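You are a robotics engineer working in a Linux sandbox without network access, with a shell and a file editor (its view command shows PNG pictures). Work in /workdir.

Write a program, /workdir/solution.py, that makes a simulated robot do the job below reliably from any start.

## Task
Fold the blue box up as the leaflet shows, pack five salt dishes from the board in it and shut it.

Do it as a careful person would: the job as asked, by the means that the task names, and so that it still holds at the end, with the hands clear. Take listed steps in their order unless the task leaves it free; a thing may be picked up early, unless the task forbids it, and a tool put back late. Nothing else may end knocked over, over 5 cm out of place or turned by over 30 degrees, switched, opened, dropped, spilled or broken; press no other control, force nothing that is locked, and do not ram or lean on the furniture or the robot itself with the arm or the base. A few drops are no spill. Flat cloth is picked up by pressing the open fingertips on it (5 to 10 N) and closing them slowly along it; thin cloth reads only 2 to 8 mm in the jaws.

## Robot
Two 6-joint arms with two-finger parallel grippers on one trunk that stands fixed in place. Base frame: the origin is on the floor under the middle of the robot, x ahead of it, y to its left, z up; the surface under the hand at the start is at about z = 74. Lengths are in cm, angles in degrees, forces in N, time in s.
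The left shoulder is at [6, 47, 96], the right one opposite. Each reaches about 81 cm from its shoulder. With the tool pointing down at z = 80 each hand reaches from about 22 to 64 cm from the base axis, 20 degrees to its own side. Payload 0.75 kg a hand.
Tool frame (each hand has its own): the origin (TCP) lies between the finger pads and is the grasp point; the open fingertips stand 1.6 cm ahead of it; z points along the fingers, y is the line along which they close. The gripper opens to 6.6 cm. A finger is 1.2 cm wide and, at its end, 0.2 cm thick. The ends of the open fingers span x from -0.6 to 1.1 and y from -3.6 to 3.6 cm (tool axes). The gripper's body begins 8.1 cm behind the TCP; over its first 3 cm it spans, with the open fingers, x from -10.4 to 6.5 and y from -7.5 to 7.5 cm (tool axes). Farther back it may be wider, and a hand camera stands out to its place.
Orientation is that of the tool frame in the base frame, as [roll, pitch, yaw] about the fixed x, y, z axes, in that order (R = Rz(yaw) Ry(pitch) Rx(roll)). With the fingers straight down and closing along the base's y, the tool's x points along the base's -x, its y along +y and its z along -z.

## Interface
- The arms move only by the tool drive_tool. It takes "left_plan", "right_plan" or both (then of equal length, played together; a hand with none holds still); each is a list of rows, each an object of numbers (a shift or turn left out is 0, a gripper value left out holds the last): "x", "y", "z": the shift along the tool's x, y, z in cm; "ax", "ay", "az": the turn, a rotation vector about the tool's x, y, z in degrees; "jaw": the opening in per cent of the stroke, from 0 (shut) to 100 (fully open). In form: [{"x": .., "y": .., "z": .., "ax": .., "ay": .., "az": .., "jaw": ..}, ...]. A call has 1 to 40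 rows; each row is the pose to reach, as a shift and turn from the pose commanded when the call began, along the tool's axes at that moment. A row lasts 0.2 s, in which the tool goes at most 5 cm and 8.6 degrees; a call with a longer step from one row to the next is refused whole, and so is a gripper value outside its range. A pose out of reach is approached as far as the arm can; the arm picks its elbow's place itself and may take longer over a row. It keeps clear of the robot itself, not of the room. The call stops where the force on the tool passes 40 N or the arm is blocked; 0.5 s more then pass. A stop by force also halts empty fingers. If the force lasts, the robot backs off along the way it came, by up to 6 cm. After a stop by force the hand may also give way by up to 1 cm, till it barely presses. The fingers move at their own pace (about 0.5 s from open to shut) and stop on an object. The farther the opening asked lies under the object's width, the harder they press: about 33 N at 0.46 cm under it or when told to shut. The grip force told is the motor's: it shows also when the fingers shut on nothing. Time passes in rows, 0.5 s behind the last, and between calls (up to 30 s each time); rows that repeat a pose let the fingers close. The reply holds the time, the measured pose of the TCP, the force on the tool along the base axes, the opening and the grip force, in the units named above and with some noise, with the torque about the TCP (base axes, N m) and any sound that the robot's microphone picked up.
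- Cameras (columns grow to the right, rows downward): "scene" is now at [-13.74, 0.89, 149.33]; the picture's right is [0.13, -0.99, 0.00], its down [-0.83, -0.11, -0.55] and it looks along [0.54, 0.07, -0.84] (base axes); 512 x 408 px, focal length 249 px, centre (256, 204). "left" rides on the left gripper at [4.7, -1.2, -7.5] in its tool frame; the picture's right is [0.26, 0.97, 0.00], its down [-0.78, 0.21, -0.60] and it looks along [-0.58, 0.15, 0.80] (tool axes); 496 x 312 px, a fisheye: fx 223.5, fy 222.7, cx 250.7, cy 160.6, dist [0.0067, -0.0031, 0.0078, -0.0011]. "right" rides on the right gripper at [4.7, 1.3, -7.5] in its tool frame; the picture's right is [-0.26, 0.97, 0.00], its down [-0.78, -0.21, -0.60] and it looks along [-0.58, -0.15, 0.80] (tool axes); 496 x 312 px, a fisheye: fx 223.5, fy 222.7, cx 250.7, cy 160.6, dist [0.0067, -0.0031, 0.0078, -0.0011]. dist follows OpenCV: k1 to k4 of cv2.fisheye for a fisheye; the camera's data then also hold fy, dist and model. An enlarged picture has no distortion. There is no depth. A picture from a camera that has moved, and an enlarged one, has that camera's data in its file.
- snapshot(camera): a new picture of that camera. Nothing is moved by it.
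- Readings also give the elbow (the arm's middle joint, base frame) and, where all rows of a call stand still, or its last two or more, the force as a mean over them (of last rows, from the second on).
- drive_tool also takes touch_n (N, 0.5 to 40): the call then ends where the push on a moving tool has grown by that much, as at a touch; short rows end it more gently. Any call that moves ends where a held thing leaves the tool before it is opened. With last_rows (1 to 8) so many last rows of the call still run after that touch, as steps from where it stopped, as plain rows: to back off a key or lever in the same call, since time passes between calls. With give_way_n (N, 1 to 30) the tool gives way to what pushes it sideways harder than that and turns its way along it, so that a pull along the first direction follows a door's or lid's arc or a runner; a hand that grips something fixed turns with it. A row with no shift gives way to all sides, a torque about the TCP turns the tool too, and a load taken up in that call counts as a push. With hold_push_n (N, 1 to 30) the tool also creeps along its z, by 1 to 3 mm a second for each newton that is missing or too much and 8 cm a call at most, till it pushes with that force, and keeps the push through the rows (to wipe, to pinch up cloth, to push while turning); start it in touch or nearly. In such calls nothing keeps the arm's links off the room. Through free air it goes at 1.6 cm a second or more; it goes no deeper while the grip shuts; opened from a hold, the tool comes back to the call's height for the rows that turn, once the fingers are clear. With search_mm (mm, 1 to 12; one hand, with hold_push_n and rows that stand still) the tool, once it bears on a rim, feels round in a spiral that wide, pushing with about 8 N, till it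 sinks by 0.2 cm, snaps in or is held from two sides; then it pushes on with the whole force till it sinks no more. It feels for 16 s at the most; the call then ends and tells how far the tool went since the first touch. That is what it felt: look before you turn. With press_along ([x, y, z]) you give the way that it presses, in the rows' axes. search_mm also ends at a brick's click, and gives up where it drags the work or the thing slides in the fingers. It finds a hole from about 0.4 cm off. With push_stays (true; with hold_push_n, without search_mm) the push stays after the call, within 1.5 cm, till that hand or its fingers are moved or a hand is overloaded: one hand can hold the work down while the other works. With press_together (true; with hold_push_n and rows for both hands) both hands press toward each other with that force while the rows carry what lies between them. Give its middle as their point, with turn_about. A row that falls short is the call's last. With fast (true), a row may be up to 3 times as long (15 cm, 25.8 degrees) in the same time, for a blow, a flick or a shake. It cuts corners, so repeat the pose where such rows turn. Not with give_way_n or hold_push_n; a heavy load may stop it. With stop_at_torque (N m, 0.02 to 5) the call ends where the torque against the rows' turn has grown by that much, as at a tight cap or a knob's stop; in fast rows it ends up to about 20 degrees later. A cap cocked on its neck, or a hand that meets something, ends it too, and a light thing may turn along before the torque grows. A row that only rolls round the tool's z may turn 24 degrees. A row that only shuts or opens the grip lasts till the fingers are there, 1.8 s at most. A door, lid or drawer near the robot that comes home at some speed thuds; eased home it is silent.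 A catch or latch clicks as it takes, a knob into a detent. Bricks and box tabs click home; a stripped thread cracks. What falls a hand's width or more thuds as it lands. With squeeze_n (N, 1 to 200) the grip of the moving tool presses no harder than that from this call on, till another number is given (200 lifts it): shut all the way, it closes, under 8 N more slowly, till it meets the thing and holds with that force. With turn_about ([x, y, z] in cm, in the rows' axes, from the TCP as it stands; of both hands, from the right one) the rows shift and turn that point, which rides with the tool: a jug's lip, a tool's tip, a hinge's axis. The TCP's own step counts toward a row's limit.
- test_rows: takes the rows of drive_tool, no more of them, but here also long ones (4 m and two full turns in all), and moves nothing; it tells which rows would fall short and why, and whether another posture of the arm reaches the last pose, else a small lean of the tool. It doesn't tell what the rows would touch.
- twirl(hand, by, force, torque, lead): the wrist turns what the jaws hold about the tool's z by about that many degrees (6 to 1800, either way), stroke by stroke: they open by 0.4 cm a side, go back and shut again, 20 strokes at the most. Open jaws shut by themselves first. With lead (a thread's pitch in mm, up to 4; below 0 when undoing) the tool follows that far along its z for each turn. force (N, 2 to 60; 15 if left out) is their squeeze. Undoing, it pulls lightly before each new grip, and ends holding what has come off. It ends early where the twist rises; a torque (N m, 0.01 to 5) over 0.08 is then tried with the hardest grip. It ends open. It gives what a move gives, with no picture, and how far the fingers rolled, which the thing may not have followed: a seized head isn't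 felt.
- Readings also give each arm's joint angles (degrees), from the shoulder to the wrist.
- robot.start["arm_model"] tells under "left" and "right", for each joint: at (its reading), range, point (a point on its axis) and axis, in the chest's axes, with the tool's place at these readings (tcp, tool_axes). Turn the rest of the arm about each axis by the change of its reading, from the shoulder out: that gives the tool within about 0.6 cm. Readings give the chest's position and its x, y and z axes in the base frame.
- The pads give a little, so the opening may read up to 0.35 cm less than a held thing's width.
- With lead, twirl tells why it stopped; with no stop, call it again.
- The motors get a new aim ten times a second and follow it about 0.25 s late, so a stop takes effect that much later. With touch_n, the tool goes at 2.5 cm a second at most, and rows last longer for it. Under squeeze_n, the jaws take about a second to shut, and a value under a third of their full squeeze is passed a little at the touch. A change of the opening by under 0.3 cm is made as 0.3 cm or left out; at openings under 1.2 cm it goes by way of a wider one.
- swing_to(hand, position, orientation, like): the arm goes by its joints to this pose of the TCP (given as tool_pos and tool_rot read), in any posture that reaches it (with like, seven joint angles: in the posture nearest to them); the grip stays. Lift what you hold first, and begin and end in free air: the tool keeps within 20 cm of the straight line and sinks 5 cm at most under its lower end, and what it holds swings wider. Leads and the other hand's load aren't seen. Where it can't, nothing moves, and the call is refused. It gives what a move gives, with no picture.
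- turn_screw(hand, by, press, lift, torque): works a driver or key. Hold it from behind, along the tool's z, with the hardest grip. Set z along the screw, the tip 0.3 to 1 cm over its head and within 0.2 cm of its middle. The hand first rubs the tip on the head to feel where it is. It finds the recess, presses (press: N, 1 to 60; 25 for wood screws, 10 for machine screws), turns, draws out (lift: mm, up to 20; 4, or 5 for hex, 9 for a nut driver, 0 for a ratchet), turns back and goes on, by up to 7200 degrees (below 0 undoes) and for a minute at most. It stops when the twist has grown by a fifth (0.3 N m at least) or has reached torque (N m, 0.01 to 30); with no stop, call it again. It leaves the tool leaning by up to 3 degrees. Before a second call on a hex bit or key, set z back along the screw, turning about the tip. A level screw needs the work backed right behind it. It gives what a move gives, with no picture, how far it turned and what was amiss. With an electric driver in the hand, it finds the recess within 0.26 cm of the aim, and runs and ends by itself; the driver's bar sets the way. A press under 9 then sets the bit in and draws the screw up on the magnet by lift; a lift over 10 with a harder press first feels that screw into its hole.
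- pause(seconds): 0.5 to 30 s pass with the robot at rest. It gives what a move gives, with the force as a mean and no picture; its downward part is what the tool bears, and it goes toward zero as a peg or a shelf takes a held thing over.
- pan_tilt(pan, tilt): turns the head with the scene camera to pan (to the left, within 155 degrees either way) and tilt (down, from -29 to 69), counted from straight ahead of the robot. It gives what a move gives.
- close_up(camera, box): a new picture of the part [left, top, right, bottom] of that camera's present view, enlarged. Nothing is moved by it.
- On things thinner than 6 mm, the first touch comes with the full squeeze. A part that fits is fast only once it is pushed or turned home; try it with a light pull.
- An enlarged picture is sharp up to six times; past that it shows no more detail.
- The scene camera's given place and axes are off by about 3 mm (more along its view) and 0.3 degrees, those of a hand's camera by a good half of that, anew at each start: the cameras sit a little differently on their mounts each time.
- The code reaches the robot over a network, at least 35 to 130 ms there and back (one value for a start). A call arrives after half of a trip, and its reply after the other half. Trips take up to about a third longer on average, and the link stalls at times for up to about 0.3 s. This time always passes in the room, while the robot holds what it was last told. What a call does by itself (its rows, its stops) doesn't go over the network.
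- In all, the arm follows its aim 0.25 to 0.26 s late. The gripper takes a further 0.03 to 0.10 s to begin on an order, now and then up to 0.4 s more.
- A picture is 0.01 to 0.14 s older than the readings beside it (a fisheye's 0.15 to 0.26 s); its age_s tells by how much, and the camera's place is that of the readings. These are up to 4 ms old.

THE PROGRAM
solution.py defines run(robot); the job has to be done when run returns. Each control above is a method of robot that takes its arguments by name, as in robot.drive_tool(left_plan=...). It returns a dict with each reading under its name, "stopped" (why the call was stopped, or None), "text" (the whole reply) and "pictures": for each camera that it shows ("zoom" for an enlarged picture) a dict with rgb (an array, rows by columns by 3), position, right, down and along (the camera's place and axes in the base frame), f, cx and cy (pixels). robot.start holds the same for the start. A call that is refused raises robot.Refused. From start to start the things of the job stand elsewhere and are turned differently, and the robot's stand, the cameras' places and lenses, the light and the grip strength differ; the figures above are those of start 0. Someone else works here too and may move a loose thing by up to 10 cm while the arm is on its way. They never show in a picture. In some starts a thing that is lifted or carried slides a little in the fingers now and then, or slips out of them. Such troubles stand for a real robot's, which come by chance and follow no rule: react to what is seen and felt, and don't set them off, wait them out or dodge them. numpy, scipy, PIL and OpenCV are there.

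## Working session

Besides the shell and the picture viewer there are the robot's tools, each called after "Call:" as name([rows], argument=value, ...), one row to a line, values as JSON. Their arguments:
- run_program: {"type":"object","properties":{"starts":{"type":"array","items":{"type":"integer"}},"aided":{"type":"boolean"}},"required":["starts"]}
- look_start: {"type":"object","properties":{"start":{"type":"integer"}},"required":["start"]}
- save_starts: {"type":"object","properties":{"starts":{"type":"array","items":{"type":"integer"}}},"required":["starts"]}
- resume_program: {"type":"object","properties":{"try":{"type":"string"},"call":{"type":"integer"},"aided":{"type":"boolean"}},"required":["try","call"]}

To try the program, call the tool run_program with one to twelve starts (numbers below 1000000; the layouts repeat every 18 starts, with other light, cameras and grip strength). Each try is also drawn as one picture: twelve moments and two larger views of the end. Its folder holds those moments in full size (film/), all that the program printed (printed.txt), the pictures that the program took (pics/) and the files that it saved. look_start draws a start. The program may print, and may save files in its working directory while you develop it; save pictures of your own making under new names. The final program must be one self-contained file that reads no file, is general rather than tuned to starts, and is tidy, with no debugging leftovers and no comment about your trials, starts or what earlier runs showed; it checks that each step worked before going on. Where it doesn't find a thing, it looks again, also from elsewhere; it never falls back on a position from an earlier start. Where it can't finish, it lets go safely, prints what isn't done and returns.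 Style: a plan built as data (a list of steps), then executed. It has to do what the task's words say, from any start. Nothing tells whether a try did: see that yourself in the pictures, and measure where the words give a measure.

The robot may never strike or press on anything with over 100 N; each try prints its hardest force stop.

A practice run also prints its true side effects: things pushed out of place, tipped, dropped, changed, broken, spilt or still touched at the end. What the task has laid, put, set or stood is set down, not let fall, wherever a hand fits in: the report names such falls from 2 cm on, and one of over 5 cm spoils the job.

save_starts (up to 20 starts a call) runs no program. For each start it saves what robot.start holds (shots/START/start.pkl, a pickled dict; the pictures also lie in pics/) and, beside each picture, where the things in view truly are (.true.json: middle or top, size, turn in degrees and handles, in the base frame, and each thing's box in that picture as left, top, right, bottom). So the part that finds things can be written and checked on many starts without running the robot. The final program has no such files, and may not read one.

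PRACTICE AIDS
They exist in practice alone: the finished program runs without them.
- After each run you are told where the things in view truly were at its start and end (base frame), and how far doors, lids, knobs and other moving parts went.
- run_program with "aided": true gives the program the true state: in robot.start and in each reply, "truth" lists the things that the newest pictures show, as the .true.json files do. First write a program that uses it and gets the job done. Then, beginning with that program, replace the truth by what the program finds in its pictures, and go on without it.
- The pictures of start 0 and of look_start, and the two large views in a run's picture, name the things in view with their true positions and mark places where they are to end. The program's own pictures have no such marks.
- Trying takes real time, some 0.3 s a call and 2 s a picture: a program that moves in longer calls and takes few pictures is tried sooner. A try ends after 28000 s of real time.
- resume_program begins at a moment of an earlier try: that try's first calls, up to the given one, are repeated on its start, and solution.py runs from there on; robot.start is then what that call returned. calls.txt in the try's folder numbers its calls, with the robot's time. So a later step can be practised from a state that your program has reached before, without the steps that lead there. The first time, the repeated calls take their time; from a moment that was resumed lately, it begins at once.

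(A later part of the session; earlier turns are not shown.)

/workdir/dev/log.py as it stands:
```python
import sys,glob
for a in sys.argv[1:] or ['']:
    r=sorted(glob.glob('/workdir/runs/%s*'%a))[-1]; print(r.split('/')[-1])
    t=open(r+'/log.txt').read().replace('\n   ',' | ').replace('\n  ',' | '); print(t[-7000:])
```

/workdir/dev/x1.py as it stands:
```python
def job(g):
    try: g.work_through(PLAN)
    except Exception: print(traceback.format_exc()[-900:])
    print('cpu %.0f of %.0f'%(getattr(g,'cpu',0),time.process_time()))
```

Call:
run_program(starts=[0,4,16], aided=true)

```text
start 0: the program ran to its end; ended at 1414 s after 710 calls; force stops 2, the hardest at 42 N; side effects: none; picture: runs/087_start0/film.png
truly, at the start (base frame, cm): blue box middle [29.3, -13.0, 74.1], turned -102.0 degrees; salt dish middle [41.1, 11.5, 76.4], turned -103.0 degrees; blue box inside top [29.5, -13.1, 74.3], turned -102.0 degrees; salt dish middle [31.0, 21.6, 76.4], turned -103.0 degrees; salt dish middle [46.6, 18.1, 76.4], turned -103.0 degrees; salt dish middle [33.3, 13.3, 76.4], turned -103.0 degrees; salt dish middle [38.8, 19.8, 76.4], turned -103.0 degrees; board middle [38.0, 16.1, 74.6], turned -103.0 degrees; blue box left side middle [32.3, 1.8, 74.1], turned to 0.0 degrees (shut 90.0, open 0.0); blue box left front ear middle [24.3, 3.4, 74.1], turned to 0.0 degrees (shut 90.0, open 0.0); blue box left back ear middle [40.2, 0.1, 74.1], turned to 0.0 degrees (shut 90.0, open 0.0); blue box front wall middle [21.3, -11.4, 74.1], turned to -0.0 degrees (shut 90.0, open 0.0); blue box wall top middle [19.1, -10.9, 74.1], turned to -0.0 degrees (shut 90.0, open 0.0); blue box inner wall middle [16.9, -10.5, 74.1], turned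 to -0.0 degrees (shut 90.0, open 0.0); blue box back wall middle [37.2, -14.7, 74.1], turned to -0.0 degrees (shut 90.0, open 0.0); blue box left lid wing middle [47.8, -2.5, 74.1], turned to 0.0 degrees (shut 90.0, open 0.0)
truly, at the end (base frame, cm): blue box middle [34.7, -13.8, 74.1], turned -90.0 degrees; salt dish middle [41.1, 11.5, 76.4], turned -103.0 degrees; blue box inside top [34.9, -13.8, 74.3], turned -90.0 degrees; salt dish middle [31.0, 21.6, 76.4], turned -103.0 degrees; salt dish middle [46.6, 18.1, 76.4], turned -103.0 degrees; salt dish middle [33.3, 13.3, 76.4], turned -103.0 degrees; salt dish middle [38.8, 19.8, 76.4], turned -103.0 degrees; orange t-shirt middle [56.4, 43.2, 77.2], its own corners (two of the hem, then the upper outer ends) [[55.9, 51.1, 74.1], [56.8, 43.9, 74.1], [46.6, 38.3, 74.1], [64.1, 48.7, 74.1]], the middle of its top edge [54.2, 34.8, 74.5], 21% lying open; blue box right side middle [34.8, -27.1, 76.1], turned to 84.3 degrees (shut 90.0, open 0.0); blue box right back ear middle [40.7, -24.9, 76.3], turned to 88.4 degrees (shut 90.0, open 0.0); blue box right front ear middle [28.3, -24.9, 76.3], turned to 72.4 degrees (shut 90.0, open 0.0); blue box right lid wing middle [50.8, -27.8, 74.2], turned to 0.2 degrees (shut 90.0, open 0.0); board middle [38.0, 16.1, 74.6], turned -103.0 degrees; blue box inner wall middle [25.2, -13.8, 77.6], turned to 56.2 degrees (shut 90.0, open 0.0); blue box back wall middle [42.9, -13.7, 74.1], turned to -0.0 degrees (shut 90.0, open 0.0); blue box front wall middle [26.7, -13.8, 74.7], turned to 16.1 degrees (shut 90.0, open 0.0)
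truly, parts that move: blue box left side turns from 90 (shut) to 0 (open) degrees: 0 at the start, 0 to 149.1 on the way, 83.9 at the end; blue box left front ear turns from 90 (shut) to 0 (open) degrees: 0 at the start, -40 to 145.5 on the way, 85.2 at the end; blue box left back ear turns from 90 (shut) to 0 (open) degrees: 0 at the start, -40 to 142.9 on the way, 84 at the end; blue box front wall turns from 90 (shut) to 0 (open) degrees: -0 at the start, -0 to 90.8 on the way, 16.1 at the end; blue box wall top turns from 90 (shut) to 0 (open) degrees: -0 at the start, -1.4 to 80 on the way, 40.5 at the end; blue box inner wall turns from 90 (shut) to 0 (open) degrees: -0 at the start, -1 to 115.8 on the way, 56.2 at the end; blue box back wall turns from 90 (shut) to 0 (open) degrees: -0 at the start, -0.1 to 11.2 on the way, -0 at the end; blue box left lid wing turns from 90 (shut) to 0 (open) degrees: 0 at the start, 0 to 14 on the way, 0.6 at the end

start 4: the program ran to its end; ended at 1537 s after 788 calls; force stops 14, the hardest at 43 N; side effects: none; picture: runs/087_start4/film.png
truly, at the start (base frame, cm): blue box middle [42.7, -26.0, 74.1], turned -77.0 degrees; salt dish middle [62.4, 6.3, 76.4], turned -91.0 degrees; blue box inside top [42.9, -25.9, 74.3], turned -77.0 degrees; salt dish middle [46.4, 6.6, 76.4], turned -91.0 degrees; salt dish middle [58.2, -1.2, 76.4], turned -91.0 degrees; salt dish middle [54.4, 6.4, 76.4], turned -91.0 degrees; salt dish middle [50.2, -1.1, 76.4], turned -91.0 degrees; blue box left front ear middle [31.4, -13.1, 74.1], turned to 0.0 degrees (shut 90.0, open 0.0); blue box left side middle [39.4, -11.2, 74.1], turned to 0.0 degrees (shut 90.0, open 0.0); blue box wall top middle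 [32.6, -28.3, 74.1], turned to -0.0 degrees (shut 90.0, open 0.0); blue box front wall middle [34.8, -27.8, 74.1], turned to -0.0 degrees (shut 90.0, open 0.0); blue box inner wall middle [30.4, -28.8, 74.1], turned to 0.0 degrees (shut 90.0, open 0.0); blue box left back ear middle [47.2, -9.5, 74.1], turned to 0.0 degrees (shut 90.0, open 0.0); blue box back wall middle [50.7, -24.2, 74.1], turned to -0.0 degrees (shut 90.0, open 0.0); blue box left lid wing middle [55.2, -8.7, 74.1], turned to 0.0 degrees (shut 90.0, open 0.0); blue box right front ear middle [38.0, -42.5, 74.1], turned to 0.0 degrees (shut 90.0, open 0.0)
truly, at the end (base frame, cm): blue box middle [41.2, -27.4, 74.2], turned -80.0 degrees; salt dish middle [62.5, 8.2, 76.4], turned -92.0 degrees; blue box inside top [41.4, -27.4, 74.3], turned -80.0 degrees; salt dish middle [46.5, 8.5, 76.4], turned -90.0 degrees; salt dish middle [58.3, 0.8, 76.4], turned -92.0 degrees; salt dish middle [54.5, 8.5, 76.4], turned -91.0 degrees; salt dish middle [50.4, 0.9, 76.4], turned -90.0 degrees; blue box right front ear middle [37.3, -38.9, 76.0], turned to 88.1 degrees (shut 90.0, open 0.0); blue box right side middle [43.6, -40.2, 76.1], turned to 92.2 degrees (shut 90.0, open 0.0); blue box right back ear middle [49.0, -37.0, 76.0], turned to 87.5 degrees (shut 90.0, open 0.0); blue box inner wall middle [30.0, -29.5, 77.3], turned to 18.2 degrees (shut 90.0, open 0.0); blue box wall top middle [31.2, -29.2, 75.4], turned to 27.0 degrees (shut 90.0, open 0.0); blue box front wall middle [33.3, -28.9, 74.7], turned to 15.3 degrees (shut 90.0, open 0.0); blue box right lid wing middle [59.5, -38.4, 74.2], turned to 0.2 degrees (shut 90.0, open 0.0); blue box back wall middle [49.2, -25.9, 74.2], turned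 to 0.0 degrees (shut 90.0, open 0.0); blue box left front ear middle [32.5, -16.9, 76.9], turned to 70.8 degrees (shut 90.0, open 0.0)
truly, parts that move: blue box left front ear turns from 90 (shut) to 0 (open) degrees: 0 at the start, -59.8 to 147.1 on the way, 70.8 at the end; blue box left side turns from 90 (shut) to 0 (open) degrees: 0 at the start, 0 to 154.6 on the way, 64.2 at the end; blue box wall top turns from 90 (shut) to 0 (open) degrees: -0 at the start, -4.3 to 97.1 on the way, 27 at the end; blue box front wall turns from 90 (shut) to 0 (open) degrees: -0 at the start, -0.1 to 92.2 on the way, 15.3 at the end; blue box inner wall turns from 90 (shut) to 0 (open) degrees: 0 at the start, -7.2 to 53.7 on the way, 18.2 at the end; blue box left back ear turns from 90 (shut) to 0 (open) degrees: 0 at the start, -59.7 to 140.7 on the way, 62.4 at the end; blue box back wall turns from 90 (shut) to 0 (open) degrees: -0 at the start, -0.7 to 9.2 on the way, 0 at the end; blue box left lid wing turns from 90 (shut) to 0 (open) degrees: 0 at the start, 0 to 26.8 on the way, 12.8 at the end

start 16: the program ran to its end; ended at 342 s after 228 calls; force stops 0; side effects: none; picture: runs/087_start16/film.png
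truly, at the start (base frame, cm): blue box middle [32.9, -14.2, 74.1], turned -103.0 degrees; salt dish middle [33.7, 20.9, 76.4], turned -93.0 degrees; blue box inside top [33.1, -14.3, 74.3], turned -103.0 degrees; salt dish middle [41.7, 20.5, 76.4], turned -93.0 degrees; salt dish middle [45.3, 12.7, 76.4], turned -93.0 degrees; salt dish middle [37.3, 13.1, 76.4], turned -93.0 degrees; salt dish middle [49.7, 20.0, 76.4], turned -93.0 degrees; board middle [41.5, 16.7, 74.6], turned -93.0 degrees; blue box front wall middle [25.0, -12.4, 74.1], turned to -0.0 degrees (shut 90.0, open 0.0); blue box left front ear middle [28.2, 2.3, 74.1], turned to 0.0 degrees (shut 90.0, open 0.0); blue box wall top middle [22.8, -11.9, 74.1], turned to -0.0 degrees (shut 90.0, open 0.0); blue box inner wall middle [20.6, -11.4, 74.1], turned to 0.0 degrees (shut 90.0, open 0.0); blue box left side middle [36.3, 0.5, 74.1], turned to 0.0 degrees (shut 90.0, open 0.0); blue box back wall middle [40.9, -16.0, 74.1], turned to -0.0 degrees (shut 90.0, open 0.0); blue box left back ear middle [44.1, -1.3, 74.1], turned to 0.0 degrees (shut 90.0, open 0.0); blue box right front ear middle [21.6, -27.1, 74.1], turned to 0.0 degrees (shut 90.0, open 0.0)
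truly, at the end (base frame, cm): blue box middle [32.2, -16.1, 74.1], turned -97.0 degrees; salt dish middle [33.7, 20.9, 76.4], turned -93.0 degrees; blue box inside top [32.4, -16.2, 74.3], turned -97.0 degrees; salt dish middle [41.7, 20.5, 76.4], turned -93.0 degrees; salt dish middle [45.3, 12.7, 76.4], turned -93.0 degrees; salt dish middle [37.3, 13.1, 76.4], turned -93.0 degrees; salt dish middle [49.7, 20.0, 76.4], turned -93.0 degrees; orange t-shirt middle [56.4, 48.2, 77.2], its own corners (two of the hem, then the upper outer ends) [[55.9, 56.1, 74.1], [56.9, 48.9, 74.1], [46.6, 43.2, 74.1], [64.1, 53.7, 74.1]], the middle of its top edge [54.2, 39.8, 74.5], 21% lying open; blue box right back ear middle [38.3, -32.1, 74.2], turned to 0.1 degrees (shut 90.0, open 0.0); blue box right lid wing middle [46.3, -32.1, 74.2], turned to 0.2 degrees (shut 90.0, open 0.0); blue box right side middle [30.4, -31.1, 74.2], turned to 0.3 degrees (shut 90.0, open 0.0); blue box right front ear middle [22.2, -30.1, 74.2], turned to 0.2 degrees (shut 90.0, open 0.0); board middle [41.5, 16.7, 74.6], turned -93.0 degrees; blue box back wall middle [40.3, -17.1, 74.2], turned to 0.0 degrees (shut 90.0, open 0.0); blue box lid middle [47.8, -18.1, 74.2], turned to -0.0 degrees (shut 90.0, open 0.0); blue box lid flap middle [55.0, -19.0, 74.1], turned to 0.0 degrees (shut 90.0, open 0.0)
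truly, parts that move: blue box front wall turns from 90 (shut) to 0 (open) degrees: -0 at the start, -0 to 0.2 on the way, 0.2 at the end; blue box left front ear turns from 90 (shut) to 0 (open) degrees: 0 at the start, 0 to 0 on the way, 0 at the end; blue box wall top turns from 90 (shut) to 0 (open) degrees: -0 at the start, -0 to -0 on the way, -0 at the end; blue box inner wall turns from 90 (shut) to 0 (open) degrees: 0 at the start, 0 to 0 on the way, -0 at the end; blue box left side turns from 90 (shut) to 0 (open) degrees: 0 at the start, 0 to 0.2 on the way, 0.2 at the end; blue box back wall turns from 90 (shut) to 0 (open) degrees: -0 at the start, -0 to 0.1 on the way, 0 at the end; blue box left back ear turns from 90 (shut) to 0 (open) degrees: 0 at the start, 0 to 0.2 on the way, 0.2 at the end; blue box right front ear turns from 90 (shut) to 0 (open) degrees: 0 at the start, 0 to 0.2 on the way, 0.2 at the end
```

```bash
cd /workdir; python3 dev/log.py 087 088 089
```

```text
087_start4
   calibrated [5, 7] [0.53 0.58 0.58 0.35 0.76 0.64 0.4  0.99 0.67 0.61 0.75 0.87 0.21] [ 42.72 -26.09  74.24] [-0.43 -0.05 -0.09  0.15  0.27  0.15] | box (42.7 -26.1 13) board [52.5  2.5] 88.0 leaflet [ 72. -19.] -6.0 5
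0. lift the right side wall's edge c47 | [55] (37.7 -24.6 11)  | [64] (35.5 -23.8 8)  | [72] (34.7 -23.6 7)  | [113] (34.5 -23.4 6)  | [121] (34.6 -23.6 6)  | [129] (34.6 -23.6 7)  | [160] rs=16
1. raise the right side wall c160 | [172] rs=55
2. start the left side wall's crease c172 | [194] ls=24 lw=13 ERR lw 0/13
3. stand the left side wall up c194 | [196]  ERR lw 0/13 | NOTE 204 stopped in row 30 (left hand): the force on the tool passed its limit  | [213] ls=78 lfe=-3 lbe=-3 ERR front 10/0 | [217]  ERR front 10/0 | [223] (33.8 -21.3 5)  ERR front 10/0 | [225]  ERR pose 0.35 0.5 | [231] (33.9 -21.2 4)  ERR front 10/0 | [239] (34.1 -21.0 4)  ERR front 10/0 | [241]  ERR front 10/0 | [246]  ERR front 10/0 | NOTE 249 stopped in row 28 (left hand): the force on the tool passed its limit  | NOTE 251 stopped in row 24 (left hand): the force on the tool passed its limit  | [261] (34.2 -21.7 3) ls=92 lfe=-32 lbe=-32
4. stand the right side wall up c261 | [271] (34.0 -20.9 2)  | [279] (34.0 -20.8 2)  | [287] (34.0 -20.8 2)  | [290]  ERR lw 0/13 | [306] rs=96 rfe=-45 rbe=-45
5. turn the right back ear in c306 | [310]  ERR pose 0.44 0.6 | [316] (33.9 -20.5 2)  | [324] (33.9 -20.5 2)  | [332] (33.9 -20.5 2)  | [335]  ERR lw 2/12 | [351] rs=90 rbe=89
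6. turn the right front ear in c351 | [355] (33.5 -20.1 1)  | [360] (33.5 -20.1 1)  | [368] (33.8 -20.4 1)  | [376] (34.0 -20.4 1)  ERR front 10/0 | [379]  ERR front 10/0 | [395] rfe=74 | [399] (33.7 -20.3 1)  | [405] (33.7 -20.4 1)  | [412] (33.8 -20.3 1)  | [420] (33.9 -20.3 1)  | [438] rfe=88
7. turn the left back ear in c438 | [448] (33.8 -20.2 1)  | [456] (34.0 -20.3 1)  | [464] (34.1 -20.4 1)  | [476] (31.4 -19.0 -12) lbe=80
8. turn the left front ear in c479 | [491] (33.4 -18.7 -5) lfe=84
9. start the front wall's crease c491 | [499] (35.1 -21.4 -5)  | left pin 0.4 [[-7.3, 11.0], 0, 36, 0] | [520] front=8 ls=84 lfe=87 | [529] (36.0 -22.9 -4)  | [537] front=4 lfe=96 ERR lfe 84/96 TILT 4 | [551] front=14 ls=80 lfe=87
10. raise the front wall c551 | left holder 0.1 [6.6, [4.5, 9.0], -25, 42] | [559] ls=77 | [569] front=32 | left holder 0.3 [6.6, [4.5, 9.0], -25, 42] | [573] ls=75 | [578] ls=70 | [588] front=37
11. roll the inner wall into its slots c588 | left holder 0.1 [3.5, [4.5, 9.0], -25, 42] | [592] ls=75 | [597] ls=85 | NOTE 599 stopped in row 25 (right hand): the force on the tool passed its limit | NOTE 601 stopped in row 10 (right hand): the force on the tool passed its limit | NOTE 603 stopped in row 18 (right hand): the force on the tool passed its limit | trouble the right hand meets too much force | [611] (37.6 -23.3 6) front=52 top=19 inner=28 ls=75 lbe=83 ERR inner -6/28 top 48/19 | left holder -0.2 [3.5, [2.5, 9.0], -25, 36] | [614]  ERR pose 0.33 0.0 inner -6/28 top 47/19 | [619] ls=79 lbe=45 ERR lbe 79/45 inner -8/28 top 47/19 | NOTE 623 stopped in row 2 (right hand): the force on the tool passed its limit  | NOTE 625 stopped in row 4 (right hand): the force on the tool passed its limit  | NOTE 627 stopped in row 6 (right hand): the force on the tool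 passed its limit  | trouble the right hand meets too much force | [635] (38.2 -22.3 8) front=42 top=36 ls=82 lfe=77 lbe=62 ERR pose 0.37 0.3 lbe 79/62 inner 2/28 top 59/36 | left holder 0.1 [6.6, [4.5, 9.0], -25, 36] | [638]  ERR pose 0.34 0.5 lbe 79/62 lfe 87/77 inner 2/28 top 57/36 | NOTE 641 stopped in row 7 (left hand): the force on the tool passed its limit a | [645] (37.5 -21.7 6) ls=92 lfe=88 lbe=56 ERR lbe 79/56 inner 2/28 top 57/36 | NOTE 650 stopped in row 1 (right hand): the force on the tool passed its limit  | NOTE 651 stopped in row 4 (left hand): the force on the tool passed its limit a | [701] (41.7 -21.9 5) front=17 top=51 lbe=68 ERR pose 3.03 0.8 lbe 79/68 inner 36/28 top 109/51 front 92/17 | [704] (41.7 -21.9 5) ls=89 ERR pose 2.99 0.0 lbe 79/68 top 109/51 front 92/17 | [709] (41.9 -21.8 6) ls=68 ERR pose 2.93 0.0 ls 89/68 lbe 79/68 front 92/18 top 109/51 MISFIT 13 | NOTE 711 stopped in row 1 (right hand): the force on the tool passed its limit  | NOTE 712 stopped in row 3 (left hand): the force on the tool passed its limit a | [765] (40.9 -23.0 6) front=35 top=13 inner=8 back=9 ls=74 lfe=64 ERR pose 1.11 0.1 ls 60/74 lbe 79/68 inner -1/8 top 0/13 lfe 90/64 front 57/35 TILT 15 MISFIT 48 | [770] (41.0 -23.0 5)  ERR pose 1.06 0.3 ls 60/74 lbe 79/68 inner -1/7 top -1/13 lfe 90/65 front 58/36 TILT 15 MISFIT 49 | [775] (41.0 -23.0 6)  ERR pose 1.28 0.2 ls 60/74 lbe 79/68 inner -1/7 top -0/13 lfe 90/65 front 58/36 TILT 16 MISFIT 56 | [780] (41.1 -23.0 5)  ERR pose 1.78 0.4 ls 60/74 lbe 79/68 inner -9/7 top -7/12 lfe 90/66 front 63/36 TILT 16 MISFIT 50 | [785] (41.1 -23.0 5)  ERR pose 1.49 1.6 ls 60/74 lbe 79/68 inner -7/7 top -9/12 lfe 88/66 front 64/36 TILT 16 MISFIT 60
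Stopped: the box is not seen as it should be. Not done: roll the inner wall into its slots; start the back wall's crease; raise the back wall; crease the lid; fold the lid's right wing; fold the lid's left wing; fold the lid's flap; pack dish 1; pack dish 2; pack dish 3; pack dish 4; pack dish 5; shut the lid.
cpu 99 of 148

Traceback (most recent call last):
  File "/workdir/dev/log.py", line 3, in <module>
    r=sorted(glob.glob('/workdir/runs/%s*'%a))[-1]; print(r.split('/')[-1])
      ~~~~~~~~~~~~~~~~~~~~~~~~~~~~~~~~~~~~~~~~^^^^
IndexError: list index out of range
```

```bash
cd /workdir && wc -l src/* dev/*.py && cat src/i_plan.py && cat solution.py
```

```text
   100 src/a_geometry.py
   144 src/b_arm.py
   117 src/c_box.py
    62 src/c_hand.py
   292 src/d_vision.py
   136 src/d_with_track.py
   156 src/e_rig.py
    85 src/e_watch.py
   192 src/f_bench.py
   102 src/f_survey.py
   459 src/g_folds.py
   104 src/h_pack.py
   111 src/i_plan.py
    17 dev/all.py
    36 dev/base0.py
    69 dev/cal1.py
    18 dev/cal2.py
    17 dev/conv.py
    15 dev/data.py
    31 dev/ev.py
    54 dev/fake.py
     8 dev/finders.py
    12 dev/fr.py
    19 dev/fr2.py
    12 dev/fr3.py
   100 dev/h2.py
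   102 dev/harness.py
    32 dev/kin.py
    17 dev/kp.py
    23 dev/lib.py
     4 dev/log.py
    24 dev/maps.py
    21 dev/old_kink.py
     8 dev/sheet.py
    10 dev/show.py
    40 dev/steps1.py
   160 dev/steps2.py
     3 dev/t1.py
    17 dev/t2.py
     2 dev/t3.py
    10 dev/timing.py
    24 dev/tools.py
    29 dev/why.py
     4 dev/x1.py
    80 dev/x_rig.py
  3078 total
# ---------------------------------------------------------------- the plan

OPEN_PLACE = Place(vec(35.0, -17.0, 2), vec(2, 2, 9), 1.6)
FRONT_PLACE = Place(vec(35.8, -15.0, 8), vec(1, 3, 6), 1.0)
LID_PLACE = Place(vec(35.5, -13.5, -88), vec(1.5, 2, 6), 1.5)

# What a step is called, where the box must be for it, what does it, the angles it should leave and those it must.
Step = namedtuple("Step", "name place action expect need tries", defaults=({}, {}, 4))


def side_step(side):
    return Step(f"stand the {side} side wall up", OPEN_PLACE, ("fold_side", side),
                {side + " side": 96, side + " front ear": -44, side + " back ear": -44}, {side + " side": (84, 115)})


def ear_step(side, end):
    name = f"{side} {end} ear"
    return Step(f"turn the {name} in", OPEN_PLACE, ("fold_ear", side, end), {name: 84, side + " side": 91}, {name: (79, 115)})


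def wing_step(side):
    name = side + " wing"
    return Step(f"fold the lid's {name}", LID_PLACE, ("fold_wing", side), {name: 89}, {name: (83, 115)})


PLAN = [
    Step("lift the right side wall's edge", OPEN_PLACE, ("peel_side",), {"right side": 20}, {"right side": (11, 115)}),
    Step("raise the right side wall", OPEN_PLACE, ("fold_side", "right", 105, 3), {"right side": 58}, {"right side": (42, 115)}),
    Step("start the left side wall's crease", OPEN_PLACE, ("crease_by_lever", "left side"), {"left side": 20}, {"left side": (11, 115)}),
    side_step("left"),
    side_step("right"),
    ear_step("right", "back"),
    ear_step("right", "front"),
    ear_step("left", "back"),
    ear_step("left", "front"),
    Step("start the front wall's crease", FRONT_PLACE, ("crease_by_lever", "front"), {"front": 21}, {"front": (11, 100)}),
    Step("raise the front wall", FRONT_PLACE, ("raise_front",), {"front": 48}, {"front": (38, 100)}),
    Step("roll the inner wall into its slots", FRONT_PLACE, ("roll_front",), dict(front=90, top=82, inner=98),
         dict(front=(84, 96), top=(68, 110), inner=(78, 112))),
    Step("start the back wall's crease", FRONT_PLACE, ("crease_back",), {"back": 17}, {"back": (9, 100)}),
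    Step("raise the back wall", FRONT_PLACE, ("raise_back",), {"back": 41}, {"back": (32, 100)}),
    Step("crease the lid", FRONT_PLACE, ("crease_lid",), dict(back=40, lid=40), {"lid": (28, 70)}),
    wing_step("right"),
    wing_step("left"),
    Step("fold the lid's flap", LID_PLACE, ("fold_tuck",), dict(back=31, lid=32, tuck=67), {"tuck": (48, 85)}),
    *[Step(f"pack dish {count}", LID_PLACE, ("pack_dish",), need={"dishes": (count, DISH_COUNT)}, tries=6)
      for count in range(1, DISH_COUNT + 1)],
    Step("shut the lid", LID_PLACE, ("shut_lid",), dict(back=88, lid=93, tuck=86), dict(back=(82, 96), lid=(85, 102))),
]


class Job(Packer):
    """Carries the plan out."""

    place = None

    def meets(self, need):
        state = {**self.box.angles, "dishes": len(self.packed)}
        return all(low <= state[name] <= high for name, (low, high) in need.items())

    def bring_to(self, place, leeway):
        """Move the box to the best free place, unless it lies within some centimetres of it."""
        for _ in range(3):
            poses = self.way_to(place)
            distance, angle = apart(self.box.pose, poses[-1])
            if distance < leeway and angle < 3.5 * leeway:
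                return
            (self.carry if self.box.angles["inner"] > 70 else self.drag)(poses)
            self.look()
            leeway = 1.5

    def carry_out(self, step):
        leeway, reason = 1.5 if step.place is not self.place else 4.0, "it does not stay as it should"
        self.place = step.place
        for _ in range(step.tries + 1):
            if self.meets(step.need):
                return
            try:
                self.bring_to(step.place, leeway)
                getattr(self, step.action[0])(*step.action[1:])
            except (Moved, Cramped) as trouble:
                leeway, reason = 0.7, trouble
                self.note("trouble", trouble)
                continue
            except Blocked as trouble:
                reason = trouble
                self.note("trouble", trouble)
                for side in reversed(SIDES):
                    self.retreat(side)
            self.look(step.expect)
            if "dishes" in step.need:
                self.count_dishes()
        if not self.meets(step.need):
            raise Trouble(reason)

    def work_through(self, plan):
        """Do the steps in their order; where one fails, let go and tell what is left."""
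        todo = list(plan)
        try:
            self.find_blank_and_calibrate()
            self.survey()
            while todo:
                self.carry_out(todo[0])
                todo.pop(0)
        except (Trouble, self.robot.Refused) as trouble:
            print(f"Stopped: {trouble}. Not done: {'; '.join(dict.fromkeys(step.name for step in todo))}.")
        self.park_both()


def run(robot):
    Job(robot).work_through(PLAN)
import sys; sys.path.insert(0,'/workdir/dev')
from h2 import *
exec(open('/workdir/dev/x1.py').read())
def run(robot):
    g=fresh(robot)
    job(g)
```

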